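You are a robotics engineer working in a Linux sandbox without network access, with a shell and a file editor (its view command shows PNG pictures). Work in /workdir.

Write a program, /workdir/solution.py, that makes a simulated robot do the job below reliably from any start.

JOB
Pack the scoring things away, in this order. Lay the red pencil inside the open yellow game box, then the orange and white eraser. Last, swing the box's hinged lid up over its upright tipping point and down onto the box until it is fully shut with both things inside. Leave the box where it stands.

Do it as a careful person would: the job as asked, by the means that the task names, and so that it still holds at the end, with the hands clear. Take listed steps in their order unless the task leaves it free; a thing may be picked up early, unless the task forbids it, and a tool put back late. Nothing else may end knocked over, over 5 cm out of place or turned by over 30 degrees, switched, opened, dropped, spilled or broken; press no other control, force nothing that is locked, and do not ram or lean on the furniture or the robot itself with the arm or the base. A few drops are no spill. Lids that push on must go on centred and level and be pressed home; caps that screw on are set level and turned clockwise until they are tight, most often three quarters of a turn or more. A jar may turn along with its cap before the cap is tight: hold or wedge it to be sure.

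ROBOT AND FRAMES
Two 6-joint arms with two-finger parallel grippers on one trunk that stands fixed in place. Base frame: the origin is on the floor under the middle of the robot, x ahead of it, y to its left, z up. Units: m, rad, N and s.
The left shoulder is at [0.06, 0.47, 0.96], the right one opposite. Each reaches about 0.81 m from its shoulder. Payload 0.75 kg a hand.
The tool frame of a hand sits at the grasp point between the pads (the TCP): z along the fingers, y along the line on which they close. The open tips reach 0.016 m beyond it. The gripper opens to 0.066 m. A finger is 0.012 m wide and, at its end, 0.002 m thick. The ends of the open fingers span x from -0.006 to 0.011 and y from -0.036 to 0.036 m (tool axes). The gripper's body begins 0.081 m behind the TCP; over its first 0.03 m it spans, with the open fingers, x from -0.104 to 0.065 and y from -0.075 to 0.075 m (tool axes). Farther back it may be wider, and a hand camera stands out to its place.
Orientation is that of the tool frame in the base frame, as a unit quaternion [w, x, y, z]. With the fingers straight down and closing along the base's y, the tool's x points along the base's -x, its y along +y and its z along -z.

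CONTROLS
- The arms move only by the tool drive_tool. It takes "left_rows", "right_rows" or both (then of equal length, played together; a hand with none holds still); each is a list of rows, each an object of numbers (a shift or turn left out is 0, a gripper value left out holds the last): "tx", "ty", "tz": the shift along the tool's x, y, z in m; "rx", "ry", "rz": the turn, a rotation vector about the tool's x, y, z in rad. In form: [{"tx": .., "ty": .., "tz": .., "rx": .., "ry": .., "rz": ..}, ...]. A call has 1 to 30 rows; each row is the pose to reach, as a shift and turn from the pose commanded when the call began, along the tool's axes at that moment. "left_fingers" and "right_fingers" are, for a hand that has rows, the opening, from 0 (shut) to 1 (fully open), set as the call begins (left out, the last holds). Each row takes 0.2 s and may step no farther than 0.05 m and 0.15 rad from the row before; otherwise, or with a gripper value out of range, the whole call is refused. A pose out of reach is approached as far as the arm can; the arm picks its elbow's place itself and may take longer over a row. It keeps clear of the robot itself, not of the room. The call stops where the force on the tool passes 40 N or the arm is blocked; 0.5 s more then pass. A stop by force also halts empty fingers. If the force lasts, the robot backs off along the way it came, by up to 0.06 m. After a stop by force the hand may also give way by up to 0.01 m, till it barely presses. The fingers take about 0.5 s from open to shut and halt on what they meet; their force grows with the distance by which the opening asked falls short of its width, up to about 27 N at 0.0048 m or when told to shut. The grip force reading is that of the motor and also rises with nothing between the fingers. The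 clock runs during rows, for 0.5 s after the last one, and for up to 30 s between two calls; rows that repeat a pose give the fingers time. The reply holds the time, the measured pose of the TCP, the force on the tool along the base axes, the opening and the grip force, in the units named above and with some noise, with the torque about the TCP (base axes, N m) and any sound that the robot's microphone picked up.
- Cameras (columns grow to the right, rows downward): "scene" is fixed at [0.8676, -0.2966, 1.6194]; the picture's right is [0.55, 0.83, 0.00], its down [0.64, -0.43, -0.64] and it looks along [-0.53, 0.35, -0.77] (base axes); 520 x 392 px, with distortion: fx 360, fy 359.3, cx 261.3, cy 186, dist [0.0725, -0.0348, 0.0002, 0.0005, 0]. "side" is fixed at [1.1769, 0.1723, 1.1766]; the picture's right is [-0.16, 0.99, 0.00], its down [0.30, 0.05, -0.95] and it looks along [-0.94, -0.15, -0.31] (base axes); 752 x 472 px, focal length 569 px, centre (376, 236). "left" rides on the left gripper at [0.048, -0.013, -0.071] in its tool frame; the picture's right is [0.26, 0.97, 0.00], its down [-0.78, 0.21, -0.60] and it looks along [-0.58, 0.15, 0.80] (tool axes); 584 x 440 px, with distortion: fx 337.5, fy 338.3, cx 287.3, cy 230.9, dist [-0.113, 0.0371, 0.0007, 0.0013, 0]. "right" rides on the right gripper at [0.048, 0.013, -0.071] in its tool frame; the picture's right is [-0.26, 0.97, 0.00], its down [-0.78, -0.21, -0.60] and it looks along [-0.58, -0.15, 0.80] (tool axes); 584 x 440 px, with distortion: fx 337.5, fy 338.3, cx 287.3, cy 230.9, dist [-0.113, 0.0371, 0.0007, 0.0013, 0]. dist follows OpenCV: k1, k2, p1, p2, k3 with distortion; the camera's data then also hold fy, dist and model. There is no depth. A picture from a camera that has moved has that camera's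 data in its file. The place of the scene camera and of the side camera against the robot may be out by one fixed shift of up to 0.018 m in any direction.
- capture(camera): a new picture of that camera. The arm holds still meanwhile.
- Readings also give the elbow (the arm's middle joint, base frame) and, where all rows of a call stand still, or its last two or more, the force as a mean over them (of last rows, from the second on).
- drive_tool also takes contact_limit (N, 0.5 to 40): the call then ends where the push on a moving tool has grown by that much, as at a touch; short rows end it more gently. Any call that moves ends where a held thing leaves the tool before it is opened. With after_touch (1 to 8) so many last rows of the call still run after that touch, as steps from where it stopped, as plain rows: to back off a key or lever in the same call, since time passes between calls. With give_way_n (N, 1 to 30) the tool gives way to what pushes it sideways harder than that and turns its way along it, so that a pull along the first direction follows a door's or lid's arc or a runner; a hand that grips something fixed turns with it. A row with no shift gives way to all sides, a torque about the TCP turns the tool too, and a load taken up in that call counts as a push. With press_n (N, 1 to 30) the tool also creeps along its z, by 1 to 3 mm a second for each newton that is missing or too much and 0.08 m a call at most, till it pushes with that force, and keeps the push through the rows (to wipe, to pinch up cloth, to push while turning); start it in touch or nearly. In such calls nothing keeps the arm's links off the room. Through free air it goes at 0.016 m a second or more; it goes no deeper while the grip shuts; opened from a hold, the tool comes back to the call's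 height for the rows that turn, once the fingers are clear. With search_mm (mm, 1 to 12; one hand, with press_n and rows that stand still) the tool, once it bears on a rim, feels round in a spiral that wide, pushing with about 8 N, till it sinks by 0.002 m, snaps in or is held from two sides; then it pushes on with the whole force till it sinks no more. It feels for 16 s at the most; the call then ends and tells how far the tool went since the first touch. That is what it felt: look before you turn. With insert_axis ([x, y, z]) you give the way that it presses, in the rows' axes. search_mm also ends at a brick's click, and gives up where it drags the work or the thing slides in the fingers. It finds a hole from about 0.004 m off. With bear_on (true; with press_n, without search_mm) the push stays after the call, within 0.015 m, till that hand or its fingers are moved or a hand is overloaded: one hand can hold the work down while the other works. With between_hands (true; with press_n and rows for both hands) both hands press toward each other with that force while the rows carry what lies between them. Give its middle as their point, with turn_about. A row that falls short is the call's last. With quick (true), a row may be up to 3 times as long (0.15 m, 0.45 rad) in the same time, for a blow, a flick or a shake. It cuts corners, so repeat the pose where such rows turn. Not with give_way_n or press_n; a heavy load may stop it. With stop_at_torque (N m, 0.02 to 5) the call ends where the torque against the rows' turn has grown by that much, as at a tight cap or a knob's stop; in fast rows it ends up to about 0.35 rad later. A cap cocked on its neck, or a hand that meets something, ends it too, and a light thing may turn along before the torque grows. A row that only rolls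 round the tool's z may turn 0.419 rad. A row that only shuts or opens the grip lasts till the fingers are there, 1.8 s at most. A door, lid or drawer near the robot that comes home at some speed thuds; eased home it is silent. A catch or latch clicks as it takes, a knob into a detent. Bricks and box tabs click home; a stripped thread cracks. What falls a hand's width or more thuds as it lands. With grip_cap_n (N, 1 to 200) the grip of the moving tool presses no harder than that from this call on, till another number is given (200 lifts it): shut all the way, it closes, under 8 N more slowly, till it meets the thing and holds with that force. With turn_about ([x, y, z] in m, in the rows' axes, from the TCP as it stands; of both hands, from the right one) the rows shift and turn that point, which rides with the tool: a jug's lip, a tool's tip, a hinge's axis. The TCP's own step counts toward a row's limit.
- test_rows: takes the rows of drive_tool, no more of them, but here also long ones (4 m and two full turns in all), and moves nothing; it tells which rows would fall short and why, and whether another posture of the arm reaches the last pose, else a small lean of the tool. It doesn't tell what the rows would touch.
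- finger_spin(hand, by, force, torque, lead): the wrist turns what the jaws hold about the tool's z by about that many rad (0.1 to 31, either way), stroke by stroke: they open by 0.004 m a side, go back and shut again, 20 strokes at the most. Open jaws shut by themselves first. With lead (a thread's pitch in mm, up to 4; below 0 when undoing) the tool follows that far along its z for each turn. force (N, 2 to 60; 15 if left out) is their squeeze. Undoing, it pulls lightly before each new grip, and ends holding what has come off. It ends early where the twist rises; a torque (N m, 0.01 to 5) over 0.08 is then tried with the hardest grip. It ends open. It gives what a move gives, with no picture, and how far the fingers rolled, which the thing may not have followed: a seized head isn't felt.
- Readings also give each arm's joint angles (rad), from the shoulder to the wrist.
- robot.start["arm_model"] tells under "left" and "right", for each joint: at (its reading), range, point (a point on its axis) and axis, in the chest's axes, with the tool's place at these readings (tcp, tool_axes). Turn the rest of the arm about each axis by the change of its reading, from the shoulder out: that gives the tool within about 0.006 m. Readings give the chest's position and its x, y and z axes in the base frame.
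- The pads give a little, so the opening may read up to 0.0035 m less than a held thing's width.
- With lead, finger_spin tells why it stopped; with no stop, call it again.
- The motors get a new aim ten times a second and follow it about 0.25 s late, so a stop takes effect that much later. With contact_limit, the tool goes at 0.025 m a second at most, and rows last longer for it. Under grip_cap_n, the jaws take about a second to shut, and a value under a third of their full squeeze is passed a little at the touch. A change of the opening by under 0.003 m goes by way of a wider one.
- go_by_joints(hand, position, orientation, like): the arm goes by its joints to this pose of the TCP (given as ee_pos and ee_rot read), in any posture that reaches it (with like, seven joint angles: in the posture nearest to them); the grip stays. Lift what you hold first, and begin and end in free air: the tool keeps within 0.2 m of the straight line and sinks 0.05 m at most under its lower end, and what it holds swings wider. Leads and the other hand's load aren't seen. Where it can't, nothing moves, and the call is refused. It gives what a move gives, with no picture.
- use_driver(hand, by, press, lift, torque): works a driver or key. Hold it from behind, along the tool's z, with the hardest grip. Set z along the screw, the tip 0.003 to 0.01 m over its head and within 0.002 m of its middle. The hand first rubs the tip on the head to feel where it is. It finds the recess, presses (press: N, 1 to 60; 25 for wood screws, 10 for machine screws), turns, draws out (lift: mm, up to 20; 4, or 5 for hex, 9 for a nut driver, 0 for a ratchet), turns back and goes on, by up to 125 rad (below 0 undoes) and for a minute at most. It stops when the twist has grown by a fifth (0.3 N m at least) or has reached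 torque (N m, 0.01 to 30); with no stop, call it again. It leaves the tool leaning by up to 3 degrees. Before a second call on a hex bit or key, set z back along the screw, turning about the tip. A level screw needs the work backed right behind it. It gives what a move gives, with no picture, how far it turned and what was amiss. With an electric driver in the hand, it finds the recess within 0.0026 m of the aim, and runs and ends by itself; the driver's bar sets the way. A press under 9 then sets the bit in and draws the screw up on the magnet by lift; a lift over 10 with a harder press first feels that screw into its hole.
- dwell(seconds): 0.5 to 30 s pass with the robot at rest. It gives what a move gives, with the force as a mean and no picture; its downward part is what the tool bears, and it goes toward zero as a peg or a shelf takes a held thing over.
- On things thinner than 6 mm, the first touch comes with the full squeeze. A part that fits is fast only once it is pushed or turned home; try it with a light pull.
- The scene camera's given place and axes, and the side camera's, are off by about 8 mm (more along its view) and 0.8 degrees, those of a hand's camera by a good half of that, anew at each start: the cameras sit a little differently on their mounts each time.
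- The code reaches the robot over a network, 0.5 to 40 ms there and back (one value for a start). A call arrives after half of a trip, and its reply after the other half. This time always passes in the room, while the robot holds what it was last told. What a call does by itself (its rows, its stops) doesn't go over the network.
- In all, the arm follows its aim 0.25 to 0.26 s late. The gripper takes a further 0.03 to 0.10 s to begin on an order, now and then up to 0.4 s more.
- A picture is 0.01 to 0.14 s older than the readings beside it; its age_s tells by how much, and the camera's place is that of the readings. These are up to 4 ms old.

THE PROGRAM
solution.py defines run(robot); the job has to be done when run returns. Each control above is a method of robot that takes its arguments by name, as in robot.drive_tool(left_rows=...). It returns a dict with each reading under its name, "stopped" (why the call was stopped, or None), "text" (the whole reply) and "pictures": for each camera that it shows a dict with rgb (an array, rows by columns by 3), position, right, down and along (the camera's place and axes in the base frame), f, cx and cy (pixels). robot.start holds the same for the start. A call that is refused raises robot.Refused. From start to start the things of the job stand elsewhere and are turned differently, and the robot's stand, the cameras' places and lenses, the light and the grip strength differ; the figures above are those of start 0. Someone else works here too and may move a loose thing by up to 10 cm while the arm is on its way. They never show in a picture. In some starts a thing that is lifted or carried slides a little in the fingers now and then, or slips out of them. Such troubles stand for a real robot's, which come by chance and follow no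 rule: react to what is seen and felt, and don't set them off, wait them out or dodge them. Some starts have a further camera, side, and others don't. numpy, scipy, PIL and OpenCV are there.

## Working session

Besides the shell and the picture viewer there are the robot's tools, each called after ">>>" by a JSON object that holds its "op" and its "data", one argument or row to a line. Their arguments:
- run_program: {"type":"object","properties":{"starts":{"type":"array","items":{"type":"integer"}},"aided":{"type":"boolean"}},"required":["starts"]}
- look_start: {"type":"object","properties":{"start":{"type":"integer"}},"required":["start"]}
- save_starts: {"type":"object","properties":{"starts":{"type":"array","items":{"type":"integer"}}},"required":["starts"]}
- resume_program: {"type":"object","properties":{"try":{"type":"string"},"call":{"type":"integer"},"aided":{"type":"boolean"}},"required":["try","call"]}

Start 0 reads:
time_s: 0.0
left_ee_pos: [0.3005, 0.4703, 1.1579]
left_ee_rot: [-0.003, 0.0, 1.0, -0.001]
left_ft_force: [-0.3, -0.2, 0.6]
left_torque: [0.0, 0.01, 0.0]
left_opening: 0.0659
left_grasp_force: 0.0
left_joint angles: [-0.002, -0.337, 0.0, 1.585, 0.002, 1.901, -0.002]
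left_elbow: [0.0177, 0.4712, 1.2635]
right_ee_pos: [0.3044, -0.1818, 1.1528]
right_ee_rot: [-0.004, -0.001, 1.0, -0.005]
right_ft_force: [0.4, -0.1, -1.0]
right_torque: [0.0, -0.05, 0.01]
right_opening: 0.0659
right_grasp_force: 0.0
right_joint angles: [0.867, 0.133, 0.0, 1.087, 0.0, 1.934, 0.866]
right_elbow: [0.1247, -0.3945, 1.2494]
chest position: [0.0001, 0.0, 0.9602]
chest axes: [[1.0, 0.0, 0.0], [0.0, 1.0, 0.0], [0.0, 0.0, 1.0]]
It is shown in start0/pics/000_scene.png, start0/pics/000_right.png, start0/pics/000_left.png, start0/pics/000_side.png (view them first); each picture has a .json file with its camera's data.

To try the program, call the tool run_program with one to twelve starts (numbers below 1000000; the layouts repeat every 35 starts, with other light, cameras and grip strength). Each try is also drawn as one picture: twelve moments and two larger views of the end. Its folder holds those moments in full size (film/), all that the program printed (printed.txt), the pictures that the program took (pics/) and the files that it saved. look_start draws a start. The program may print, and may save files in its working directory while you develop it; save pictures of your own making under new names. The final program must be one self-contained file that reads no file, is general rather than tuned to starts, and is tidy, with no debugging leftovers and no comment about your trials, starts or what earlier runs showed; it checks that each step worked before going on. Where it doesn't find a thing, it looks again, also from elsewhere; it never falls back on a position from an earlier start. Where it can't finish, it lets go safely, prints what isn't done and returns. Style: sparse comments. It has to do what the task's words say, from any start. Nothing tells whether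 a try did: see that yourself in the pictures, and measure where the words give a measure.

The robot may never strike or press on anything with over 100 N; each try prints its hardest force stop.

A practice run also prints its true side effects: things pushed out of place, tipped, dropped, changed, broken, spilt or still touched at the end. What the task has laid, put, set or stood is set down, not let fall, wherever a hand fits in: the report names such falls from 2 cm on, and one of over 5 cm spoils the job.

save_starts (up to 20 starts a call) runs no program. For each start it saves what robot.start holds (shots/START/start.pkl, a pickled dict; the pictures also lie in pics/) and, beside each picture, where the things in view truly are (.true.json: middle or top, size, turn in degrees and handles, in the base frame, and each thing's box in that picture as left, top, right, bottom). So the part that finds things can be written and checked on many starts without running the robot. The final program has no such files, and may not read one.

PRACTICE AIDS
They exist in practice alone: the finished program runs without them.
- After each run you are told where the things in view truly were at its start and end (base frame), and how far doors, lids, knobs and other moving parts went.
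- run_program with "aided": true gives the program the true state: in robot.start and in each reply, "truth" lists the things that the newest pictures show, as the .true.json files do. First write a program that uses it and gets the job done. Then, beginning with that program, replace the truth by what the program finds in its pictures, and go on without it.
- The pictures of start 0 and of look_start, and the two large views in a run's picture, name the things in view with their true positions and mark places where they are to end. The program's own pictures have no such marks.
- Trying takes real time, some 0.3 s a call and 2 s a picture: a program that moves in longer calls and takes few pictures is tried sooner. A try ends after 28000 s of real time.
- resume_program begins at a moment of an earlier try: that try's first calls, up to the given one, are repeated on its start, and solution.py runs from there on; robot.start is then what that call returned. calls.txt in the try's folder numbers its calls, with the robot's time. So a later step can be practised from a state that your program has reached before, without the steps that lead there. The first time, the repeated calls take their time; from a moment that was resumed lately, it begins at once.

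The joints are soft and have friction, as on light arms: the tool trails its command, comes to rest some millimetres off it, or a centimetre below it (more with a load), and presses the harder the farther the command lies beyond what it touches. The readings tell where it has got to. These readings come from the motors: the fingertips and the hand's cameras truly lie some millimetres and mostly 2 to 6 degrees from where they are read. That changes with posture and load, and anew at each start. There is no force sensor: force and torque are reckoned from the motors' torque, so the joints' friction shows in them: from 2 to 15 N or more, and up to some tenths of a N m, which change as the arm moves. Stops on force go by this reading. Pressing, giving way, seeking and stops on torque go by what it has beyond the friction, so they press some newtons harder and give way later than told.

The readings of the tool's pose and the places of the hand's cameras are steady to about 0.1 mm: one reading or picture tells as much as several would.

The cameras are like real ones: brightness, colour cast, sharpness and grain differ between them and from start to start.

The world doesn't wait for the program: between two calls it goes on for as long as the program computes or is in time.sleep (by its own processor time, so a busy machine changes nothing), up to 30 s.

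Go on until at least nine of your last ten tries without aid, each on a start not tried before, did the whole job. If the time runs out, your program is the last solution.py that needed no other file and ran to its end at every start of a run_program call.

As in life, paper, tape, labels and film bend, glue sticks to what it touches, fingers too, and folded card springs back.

```bash
cd /workdir; ls -laR . | head -50; cat start0/pics/*.json; nproc; free -g; python3 -V; python3 -c "import cv2, scipy, numpy; print(cv2.__version__, scipy.__version__, numpy.__version__)"; pip list 2>/dev/null
```

```text
.:
total 16
drwxr-xr-x  4 agent agent 4096 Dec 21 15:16 .
drwxr-xr-x 22 root  root  4096 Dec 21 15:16 ..
drwxr-xr-x  2 agent agent 4096 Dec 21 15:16 pics
drwxr-xr-x  3 agent agent 4096 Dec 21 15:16 start0

./pics:
total 8
drwxr-xr-x 2 agent agent 4096 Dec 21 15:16 .
drwxr-xr-x 4 agent agent 4096 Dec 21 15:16 ..

./start0:
total 12
drwxr-xr-x 3 agent agent 4096 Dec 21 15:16 .
drwxr-xr-x 4 agent agent 4096 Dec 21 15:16 ..
drwxr-xr-x 2 agent agent 4096 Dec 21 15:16 pics

./start0/pics:
total 1188
drwxr-xr-x 2 agent agent   4096 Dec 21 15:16 .
drwxr-xr-x 3 agent agent   4096 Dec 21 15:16 ..
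-rw-r--r-- 1 agent agent    274 Jan  1  1970 000_left.json
-rw-r--r-- 1 agent agent 253358 Jan  1  1970 000_left.png
-rw-r--r-- 1 agent agent    277 Jan  1  1970 000_right.json
-rw-r--r-- 1 agent agent 287377 Jan  1  1970 000_right.png
-rw-r--r-- 1 agent agent    276 Jan  1  1970 000_scene.json
-rw-r--r-- 1 agent agent 253078 Jan  1  1970 000_scene.png
-rw-r--r-- 1 agent agent    197 Jan  1  1970 000_side.json
-rw-r--r-- 1 agent agent 392370 Jan  1  1970 000_side.png
{"position": [0.2526, 0.4566, 1.229], "right": [-0.2575, 0.9662, -0.0003], "down": [0.7796, 0.2079, 0.5907], "along": [0.5709, 0.152, -0.8069], "f": 337.5, "cx": 287.3, "cy": 230.9, "fy": 338.3, "dist": [-0.113, 0.0371, 0.0007, 0.0013, 0], "model": "radial", "age_s": 0.053}{"position": [0.2555, -0.1687, 1.2243], "right": [0.2534, 0.9673, -0.0117], "down": [0.7808, -0.1972, 0.5929], "along": [0.5711, -0.1593, -0.8052], "f": 337.5, "cx": 287.3, "cy": 230.9, "fy": 338.3, "dist": [-0.113, 0.0371, 0.0007, 0.0013, 0], "model": "radial", "age_s": 0.04}{"position": [0.8676, -0.2966, 1.6194], "right": [0.5528, 0.8333, 0.0], "down": [0.6435, -0.4269, -0.6353], "along": [-0.5295, 0.3512, -0.7722], "f": 360.0, "cx": 261.3, "cy": 186.0, "fy": 359.3, "dist": [0.0725, -0.0348, 0.0002, 0.0005, 0], "model": "radial", "age_s": 0.037}{"position": [1.1769, 0.1723, 1.1766], "right": [-0.1572, 0.9876, 0.0], "down": [0.3032, 0.0483, -0.9517], "along": [-0.9399, -0.1496, -0.307], "f": 568.8, "cx": 376.0, "cy": 236.0, "age_s": 0.045}2
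               total        used        free      shared  buff/cache   available
Mem:               3           0           3           0           0           3
Swap:              0           0           0
Python 3.13.15
4.12.0 1.16.1 2.3.5
```

View /workdir/start0/pics/000_scene.png

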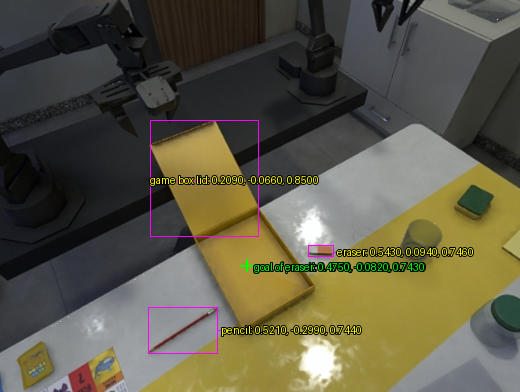

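View /workdir/start0/pics/000_right.png

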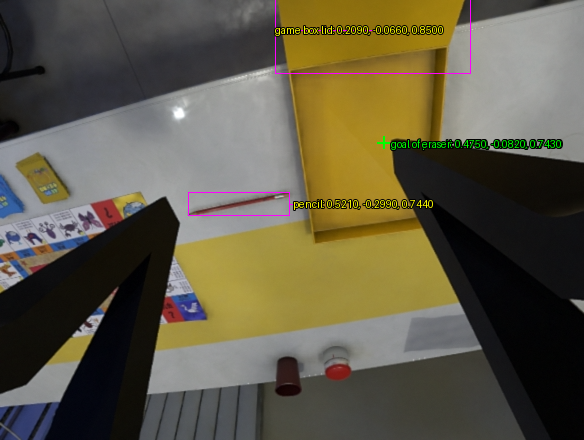

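View /workdir/start0/pics/000_left.png

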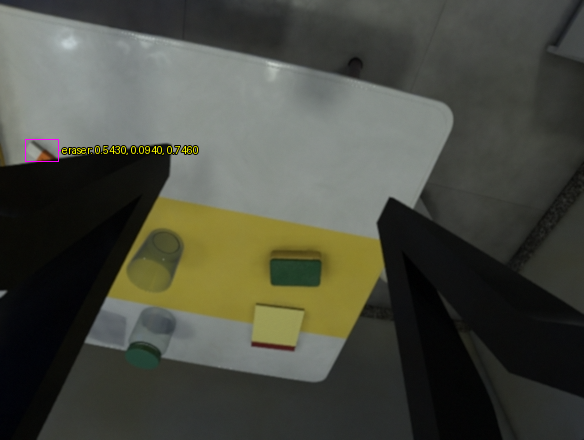

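View /workdir/start0/pics/000_side.png

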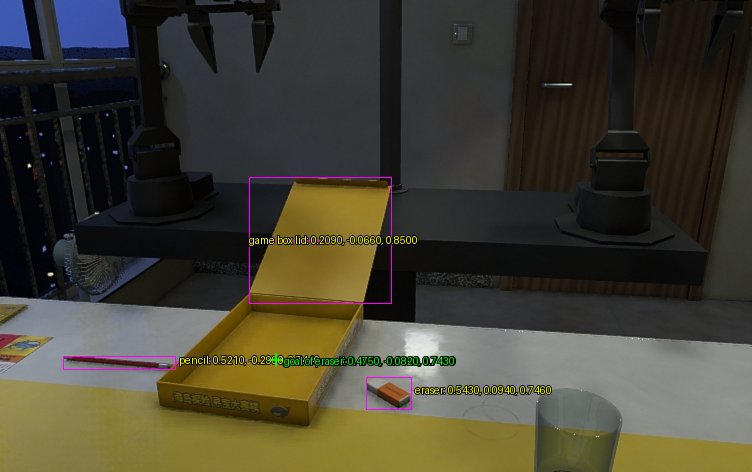

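>>> {"op": "save_starts", "data": {
  "starts": [0,1,2,3,4,5,6,7,8,9,10,11,12,13,14,15,16,17,18,19]
}}

```text
shots/0: start.pkl, pics/000_scene.true.json, pics/000_right.true.json, pics/000_left.true.json, pics/000_side.true.json
shots/1: start.pkl, pics/000_scene.true.json, pics/000_right.true.json, pics/000_left.true.json, pics/000_side.true.json
shots/2: start.pkl, pics/000_scene.true.json, pics/000_right.true.json, pics/000_left.true.json, pics/000_side.true.json
shots/3: start.pkl, pics/000_scene.true.json, pics/000_right.true.json, pics/000_left.true.json, pics/000_side.true.json
shots/4: start.pkl, pics/000_scene.true.json, pics/000_right.true.json, pics/000_left.true.json, pics/000_side.true.json
shots/5: start.pkl, pics/000_scene.true.json, pics/000_right.true.json, pics/000_left.true.json, pics/000_side.true.json
shots/6: start.pkl, pics/000_scene.true.json, pics/000_right.true.json, pics/000_left.true.json, pics/000_side.true.json
shots/7: start.pkl, pics/000_scene.true.json, pics/000_right.true.json, pics/000_left.true.json, pics/000_side.true.json
shots/8: start.pkl, pics/000_scene.true.json, pics/000_right.true.json, pics/000_left.true.json, pics/000_side.true.json
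shots/9: start.pkl, pics/000_scene.true.json, pics/000_right.true.json, pics/000_left.true.json, pics/000_side.true.json
shots/10: start.pkl, pics/000_scene.true.json, pics/000_right.true.json, pics/000_left.true.json, pics/000_side.true.json
shots/11: start.pkl, pics/000_scene.true.json, pics/000_right.true.json, pics/000_left.true.json, pics/000_side.true.json
shots/12: start.pkl, pics/000_scene.true.json, pics/000_right.true.json, pics/000_left.true.json, pics/000_side.true.json
shots/13: start.pkl, pics/000_scene.true.json, pics/000_right.true.json, pics/000_left.true.json, pics/000_side.true.json
shots/14: start.pkl, pics/000_scene.true.json, pics/000_right.true.json, pics/000_left.true.json, pics/000_side.true.json
shots/15: start.pkl, pics/000_scene.true.json, pics/000_right.true.json, pics/000_left.true.json, pics/000_side.true.json
shots/16: start.pkl, pics/000_scene.true.json, pics/000_right.true.json, pics/000_left.true.json, pics/000_side.true.json
shots/17: start.pkl, pics/000_scene.true.json, pics/000_right.true.json, pics/000_left.true.json, pics/000_side.true.json
shots/18: start.pkl, pics/000_scene.true.json, pics/000_right.true.json, pics/000_left.true.json, pics/000_side.true.json
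shots/19: start.pkl, pics/000_scene.true.json, pics/000_right.true.json, pics/000_left.true.json, pics/000_side.true.json
```

>>> {"op": "save_starts", "data": {
  "starts": [20,21,22,23,24,25,26,27,28,29,30,31,32,33,34,35,36,37,38,39]
}}

```text
shots/20: start.pkl, pics/000_scene.true.json, pics/000_right.true.json, pics/000_left.true.json, pics/000_side.true.json
shots/21: start.pkl, pics/000_scene.true.json, pics/000_right.true.json, pics/000_left.true.json, pics/000_side.true.json
shots/22: start.pkl, pics/000_scene.true.json, pics/000_right.true.json, pics/000_left.true.json, pics/000_side.true.json
shots/23: start.pkl, pics/000_scene.true.json, pics/000_right.true.json, pics/000_left.true.json, pics/000_side.true.json
shots/24: start.pkl, pics/000_scene.true.json, pics/000_right.true.json, pics/000_left.true.json, pics/000_side.true.json
shots/25: start.pkl, pics/000_scene.true.json, pics/000_right.true.json, pics/000_left.true.json, pics/000_side.true.json
shots/26: start.pkl, pics/000_scene.true.json, pics/000_right.true.json, pics/000_left.true.json, pics/000_side.true.json
shots/27: start.pkl, pics/000_scene.true.json, pics/000_right.true.json, pics/000_left.true.json, pics/000_side.true.json
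shots/28: start.pkl, pics/000_scene.true.json, pics/000_right.true.json, pics/000_left.true.json, pics/000_side.true.json
shots/29: start.pkl, pics/000_scene.true.json, pics/000_right.true.json, pics/000_left.true.json, pics/000_side.true.json
shots/30: start.pkl, pics/000_scene.true.json, pics/000_right.true.json, pics/000_left.true.json, pics/000_side.true.json
shots/31: start.pkl, pics/000_scene.true.json, pics/000_right.true.json, pics/000_left.true.json, pics/000_side.true.json
shots/32: start.pkl, pics/000_scene.true.json, pics/000_right.true.json, pics/000_left.true.json, pics/000_side.true.json
shots/33: start.pkl, pics/000_scene.true.json, pics/000_right.true.json, pics/000_left.true.json, pics/000_side.true.json
shots/34: start.pkl, pics/000_scene.true.json, pics/000_right.true.json, pics/000_left.true.json, pics/000_side.true.json
shots/35: start.pkl, pics/000_scene.true.json, pics/000_right.true.json, pics/000_left.true.json, pics/000_side.true.json
shots/36: start.pkl, pics/000_scene.true.json, pics/000_right.true.json, pics/000_left.true.json, pics/000_side.true.json
shots/37: start.pkl, pics/000_scene.true.json, pics/000_right.true.json, pics/000_left.true.json, pics/000_side.true.json
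shots/38: start.pkl, pics/000_scene.true.json, pics/000_right.true.json, pics/000_left.true.json, pics/000_side.true.json
shots/39: start.pkl, pics/000_scene.true.json, pics/000_right.true.json, pics/000_left.true.json, pics/000_side.true.json
```

```bash
cd /workdir; ls shots/0 shots/0/pics; cat shots/0/pics/*.true.json; python3 -c "
import pickle
d=pickle.load(open('shots/0/start.pkl','rb'))
for k,v in d.items():
    if k=='pictures':
        for c,p in v.items(): print(c,{a:(b if a!='rgb' else (b.shape,b.dtype)) for a,b in p.items()})
    else: print(k,repr(v))
"
```

```text
shots/0:
pics
start.pkl

shots/0/pics:
000_left.json
000_left.png
000_left.true.json
000_right.json
000_right.png
000_right.true.json
000_scene.json
000_scene.png
000_scene.true.json
000_side.json
000_side.png
000_side.true.json
{"time_s": 0.0, "things": [{"name": "pencil", "centre": [0.521, -0.299, 0.744], "size": [0.172, 0.008, 0.008], "yaw": -90.0, "tilt": 0, "foot_top_z": [0.74, 0.748]}, {"name": "game box", "top": [0.475, -0.082, 0.743], "size": [0.188, 0.268], "yaw": 87.0}, {"name": "eraser", "centre": [0.543, 0.094, 0.746], "size": [0.062, 0.022, 0.012], "yaw": -127.0, "tilt": 0, "foot_top_z": [0.74, 0.752], "box": [25, 139, 58, 161]}, {"name": "game box lid", "centre": [0.209, -0.066, 0.85], "handles": [[0.094, -0.059, 0.916]], "moves": "turns", "axis": [-0.06, -1.0, 0.0], "pivot": [0.335, -0.073, 0.777], "now": 150.0, "shut_open": [0.0, 150.0]}]}{"time_s": 0.0, "things": [{"name": "pencil", "centre": [0.521, -0.299, 0.744], "size": [0.172, 0.008, 0.008], "yaw": -90.0, "tilt": 0, "foot_top_z": [0.74, 0.748], "box": [188, 192, 289, 215]}, {"name": "game box", "top": [0.475, -0.082, 0.743], "size": [0.188, 0.268], "yaw": 87.0}, {"name": "eraser", "centre": [0.543, 0.094, 0.746], "size": [0.062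, 0.022, 0.012], "yaw": -127.0, "tilt": 0, "foot_top_z": [0.74, 0.752]}, {"name": "game box lid", "centre": [0.209, -0.066, 0.85], "handles": [[0.094, -0.059, 0.916]], "moves": "turns", "axis": [-0.06, -1.0, 0.0], "pivot": [0.335, -0.073, 0.777], "now": 150.0, "shut_open": [0.0, 150.0], "box": [275, -11, 470, 73]}]}{"time_s": 0.0, "things": [{"name": "pencil", "centre": [0.521, -0.299, 0.744], "size": [0.172, 0.008, 0.008], "yaw": -90.0, "tilt": 0, "foot_top_z": [0.74, 0.748], "box": [148, 307, 217, 353]}, {"name": "game box", "top": [0.475, -0.082, 0.743], "size": [0.188, 0.268], "yaw": 87.0}, {"name": "eraser", "centre": [0.543, 0.094, 0.746], "size": [0.062, 0.022, 0.012], "yaw": -127.0, "tilt": 0, "foot_top_z": [0.74, 0.752], "box": [308, 245, 333, 256]}, {"name": "game box lid", "centre": [0.209, -0.066, 0.85], "handles": [[0.094, -0.059, 0.916]], "moves": "turns", "axis": [-0.06, -1.0, 0.0], "pivot": [0.335, -0.073, 0.777], "now": 150.0, "shut_open": [0.0, 150.0], "box": [150, 120, 258, 236]}]}{"time_s": 0.0, "things": [{"name": "pencil", "centre": [0.521, -0.299, 0.744], "size": [0.172, 0.008, 0.008], "yaw": -90.0, "tilt": 0, "foot_top_z": [0.74, 0.748], "box": [63, 356, 175, 369]}, {"name": "game box", "top": [0.475, -0.082, 0.743], "size": [0.188, 0.268], "yaw": 87.0}, {"name": "eraser", "centre": [0.543, 0.094, 0.746], "size": [0.062, 0.022, 0.012], "yaw": -127.0, "tilt": 0, "foot_top_z": [0.74, 0.752], "box": [366, 377, 411, 409]}, {"name": "game box lid", "centre": [0.209, -0.066, 0.85], "handles": [[0.094, -0.059, 0.916]], "moves": "turns", "axis": [-0.06, -1.0, 0.0], "pivot": [0.335, -0.073, 0.777], "now": 150.0, "shut_open": [0.0, 150.0], "box": [249, 177, 391, 303]}]}stopped None
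text 'time_s: 0.0\nleft_ee_pos: [0.3005, 0.4703, 1.1579]\nleft_ee_rot: [-0.003, 0.0, 1.0, -0.001]\nleft_ft_force: [-0.3, -0.2, 0.6]\nleft_torque: [0.0, 0.01, 0.0]\nleft_opening: 0.0659\nleft_grasp_force: 0.0\nleft_joint angles: [-0.002, -0.337, 0.0, 1.585, 0.002, 1.901, -0.002]\nleft_elbow: [0.0177, 0.4712, 1.2635]\nright_ee_pos: [0.3044, -0.1818, 1.1528]\nright_ee_rot: [-0.004, -0.001, 1.0, -0.005]\nright_ft_force: [0.4, -0.1, -1.0]\nright_torque: [0.0, -0.05, 0.01]\nright_opening: 0.0659\nright_grasp_force: 0.0\nright_joint angles: [0.867, 0.133, 0.0, 1.087, 0.0, 1.934, 0.866]\nright_elbow: [0.1247, -0.3945, 1.2494]\nchest position: [0.0001, 0.0, 0.9602]\nchest axes: [[1.0, 0.0, 0.0], [0.0, 1.0, 0.0], [0.0, 0.0, 1.0]]'
time_s 0.0
left_ee_pos [0.3005, 0.4703, 1.1579]
left_ee_rot [-0.003, 0.0, 1.0, -0.001]
left_ft_force [-0.3, -0.2, 0.6]
left_torque [0.0, 0.01, 0.0]
left_opening 0.0659
left_grasp_force 0.0
left_joint angles [-0.002, -0.337, 0.0, 1.585, 0.002, 1.901, -0.002]
left_elbow [0.0177, 0.4712, 1.2635]
right_ee_pos [0.3044, -0.1818, 1.1528]
right_ee_rot [-0.004, -0.001, 1.0, -0.005]
right_ft_force [0.4, -0.1, -1.0]
right_torque [0.0, -0.05, 0.01]
right_opening 0.0659
right_grasp_force 0.0
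right_joint angles [0.867, 0.133, 0.0, 1.087, 0.0, 1.934, 0.866]
right_elbow [0.1247, -0.3945, 1.2494]
chest position [0.0001, 0.0, 0.9602]
chest axes [[1.0, 0.0, 0.0], [0.0, 1.0, 0.0], [0.0, 0.0, 1.0]]
scene {'position': array([ 0.8676, -0.2966,  1.6194]), 'right': array([0.5528, 0.8333, 0.    ]), 'down': array([ 0.6435, -0.4269, -0.6353]), 'along': array([-0.5295,  0.3512, -0.7722]), 'f': 360.0, 'cx': 261.3, 'cy': 186.0, 'fy': 359.3, 'dist': array([ 0.0725, -0.0348,  0.0002,  0.0005,  0.    ]), 'model': 'radial', 'age_s': 0.037, 'rgb': ((392, 520, 3), dtype('uint8'))}
right {'position': array([ 0.2555, -0.1687,  1.2243]), 'right': array([ 0.2534,  0.9673, -0.0117]), 'down': array([ 0.7808, -0.1972,  0.5929]), 'along': array([ 0.5711, -0.1593, -0.8052]), 'f': 337.5, 'cx': 287.3, 'cy': 230.9, 'fy': 338.3, 'dist': array([-0.113 ,  0.0371,  0.0007,  0.0013,  0.    ]), 'model': 'radial', 'age_s': 0.04, 'rgb': ((440, 584, 3), dtype('uint8'))}
left {'position': array([0.2526, 0.4566, 1.229 ]), 'right': array([-2.575e-01,  9.662e-01, -3.000e-04]), 'down': array([0.7796, 0.2079, 0.5907]), 'along': array([ 0.5709,  0.152 , -0.8069]), 'f': 337.5, 'cx': 287.3, 'cy': 230.9, 'fy': 338.3, 'dist': array([-0.113 ,  0.0371,  0.0007,  0.0013,  0.    ]), 'model': 'radial', 'age_s': 0.053, 'rgb': ((440, 584, 3), dtype('uint8'))}
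side {'position': array([1.1769, 0.1723, 1.1766]), 'right': array([-0.1572,  0.9876,  0.    ]), 'down': array([ 0.3032,  0.0483, -0.9517]), 'along': array([-0.9399, -0.1496, -0.307 ]), 'f': 568.8, 'cx': 376.0, 'cy': 236.0, 'age_s': 0.045, 'rgb': ((472, 752, 3), dtype('uint8'))}
arm_model {'left': {'at': [-0.00227, -0.33632, 0.0, 1.58528, 0.00157, 1.90031, -0.00209], 'range': [[-3.05433, 3.05433], [-1.81514, 1.22173], [0.0, 0.0], [0.03491, 3.10669], [-3.05433, 3.05433], [-1.8326, 2.19911], [-3.05433, 3.05433]], 'point': [[0.06, 0.47, -0.0481], [0.06, 0.47, 0.0], [0.06, 0.47, 0.0], [0.0172, 0.4699, 0.3028], [0.2069, 0.4703, 0.3661], [0.3018, 0.4705, 0.3978], [0.301, 0.4704, 0.293]], 'axis': [[0.0, 0.0, -1.0], [-0.0023, 1.0, 0.0], [0.0, 0.0, 0.0], [-0.0023, 1.0, 0.0], [-0.9486, -0.0021, -0.3164], [-0.0018, 1.0, -0.0015], [0.0076, 0.0015, 1.0]], 'slides': [False, False, False, False, False, False, False], 'tcp': [0.3004, 0.4702, 0.198], 'tool_axes': [[-1.0, -0.0005, 0.0068], [-0.0005, 1.0, -0.0015], [-0.0068, -0.0015, -1.0]]}, 'right': {'at': [0.8676, 0.1323, 0.0, 1.08804, 0.00017, 1.9333, 0.86516], 'range': [[-3.05433, 3.05433], [-1.81514, 1.22173], [0.0, 0.0], [0.03491, 3.10669], [-3.05433, 3.05433], [-1.8326, 2.19911], [-3.05433, 3.05433]], 'point': [[0.06, -0.47, -0.048], [0.06, -0.47, 0.0], [0.06, -0.47, 0.0], [0.1238, -0.3948, 0.2895], [0.2452, -0.2515, 0.3582], [0.306, -0.1799, 0.3925], [0.3051, -0.1808, 0.2878]], 'axis': [[0.0, 0.0, 1.0], [-0.7628, 0.6467, 0.0], [0.0, 0.0, 0.0], [-0.7628, 0.6467, 0.0], [0.6074, 0.7164, 0.3433], [-0.7628, 0.6466, 0.0002], [-0.0079, -0.0091, -0.9999]], 'slides': [False, False, False, False, False, False, False], 'tcp': [0.3045, -0.1817, 0.1928], 'tool_axes': [[-1.0, -0.0016, 0.0072], [-0.0017, 1.0, -0.0091], [-0.0071, -0.0091, -0.9999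]]}}
```

```bash
cd /workdir; mkdir -p dev; cat > dev/summ.py <<'E'
import pickle,json,numpy as np,glob
for s in range(40):
    d=pickle.load(open(f'shots/{s}/start.pkl','rb'))
    t={x['name']:x for x in json.load(open(f'shots/{s}/pics/000_scene.true.json'))['things']}
    p=t['pencil'];e=t['eraser'];b=t['game box'];l=t['game box lid']
    print(s,'P',p['centre'],p['yaw'],p['size'][:2],'E',e['centre'],e['yaw'],e['size'],'B',b['top'],b['size'],b['yaw'],'L',l['pivot'],l['handles'],l['now'],l['shut_open'], 'side' in d['pictures'], list(t)[4:])
print()
for s in range(40):
    d=pickle.load(open(f'shots/{s}/start.pkl','rb'))
    sc=d['pictures']['scene']
    print(s,d['left_ee_pos'],d['right_ee_pos'],d['chest position'],d['arm_model']['left']['point'][1],sc['position'],sc['f'],sc['rgb'].shape,d['pictures']['left']['rgb'].shape,d['pictures']['left']['f'], d['pictures']['side']['position'] if 'side' in d['pictures'] else None)
E
python3 dev/summ.py
cat > dev/mont.py <<'E'
import pickle,sys,numpy as np,cv2
cam=sys.argv[1]; ss=eval(sys.argv[2]); out=sys.argv[3]
ims=[]
for s in ss:
    d=pickle.load(open(f'shots/{s}/start.pkl','rb'))
    if cam not in d['pictures']: continue
    im=d['pictures'][cam]['rgb'][:,:,::-1].copy()
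    im=cv2.resize(im,(520,392))
    cv2.putText(im,str(s),(5,25),0,0.8,(0,255,0),2)
    ims.append(im)
while len(ims)%4: ims.append(ims[0]*0)
cv2.imwrite(out,np.vstack([np.hstack(ims[i:i+4]) for i in range(0,len(ims),4)]))
E
python3 dev/mont.py scene "range(12)" dev/m0.png;python3 dev/mont.py scene "range(12,24)" dev/m1.png;python3 dev/mont.py scene "range(24,36)" dev/m2.png
```

```text
0 P [0.521, -0.299, 0.744] -90.0 [0.172, 0.008] E [0.543, 0.094, 0.746] -127.0 [0.062, 0.022, 0.012] B [0.475, -0.082, 0.743] [0.188, 0.268] 87.0 L [0.335, -0.073, 0.777] [[0.094, -0.059, 0.916]] 150.0 [0.0, 150.0] True []
1 P [0.339, -0.159, 0.744] 165.0 [0.172, 0.008] E [0.571, 0.139, 0.746] 124.0 [0.062, 0.022, 0.012] B [0.458, -0.041, 0.743] [0.188, 0.268] -139.0 L [0.55, -0.147, 0.777] [[0.707, -0.33, 0.916]] 150.0 [0.0, 150.0] True []
2 P [0.409, -0.406, 0.744] -75.0 [0.172, 0.008] E [0.504, 0.284, 0.746] 151.0 [0.062, 0.022, 0.012] B [0.515, -0.028, 0.743] [0.188, 0.268] 58.0 L [0.396, 0.046, 0.777] [[0.192, 0.175, 0.916]] 150.0 [0.0, 150.0] True []
3 P [0.273, -0.113, 0.744] 129.0 [0.172, 0.008] E [0.482, 0.142, 0.746] 97.0 [0.062, 0.022, 0.012] B [0.457, -0.035, 0.743] [0.188, 0.268] -135.0 L [0.557, -0.133, 0.777] [[0.728, -0.304, 0.916]] 150.0 [0.0, 150.0] True []Traceback (most recent call last):
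  File "/workdir/dev/summ.py", line 6, in <module>
    print(s,'P',p['centre'],p['yaw'],p['size'][:2],'E',e['centre'],e['yaw'],e['size'],'B',b['top'],b['size'],b['yaw'],'L',l['pivot'],l['handles'],l['now'],l['shut_open'], 'side' in d['pictures'], list(t)[4:])
                                                                                          ~^^^^^^^
KeyError: 'top'
```

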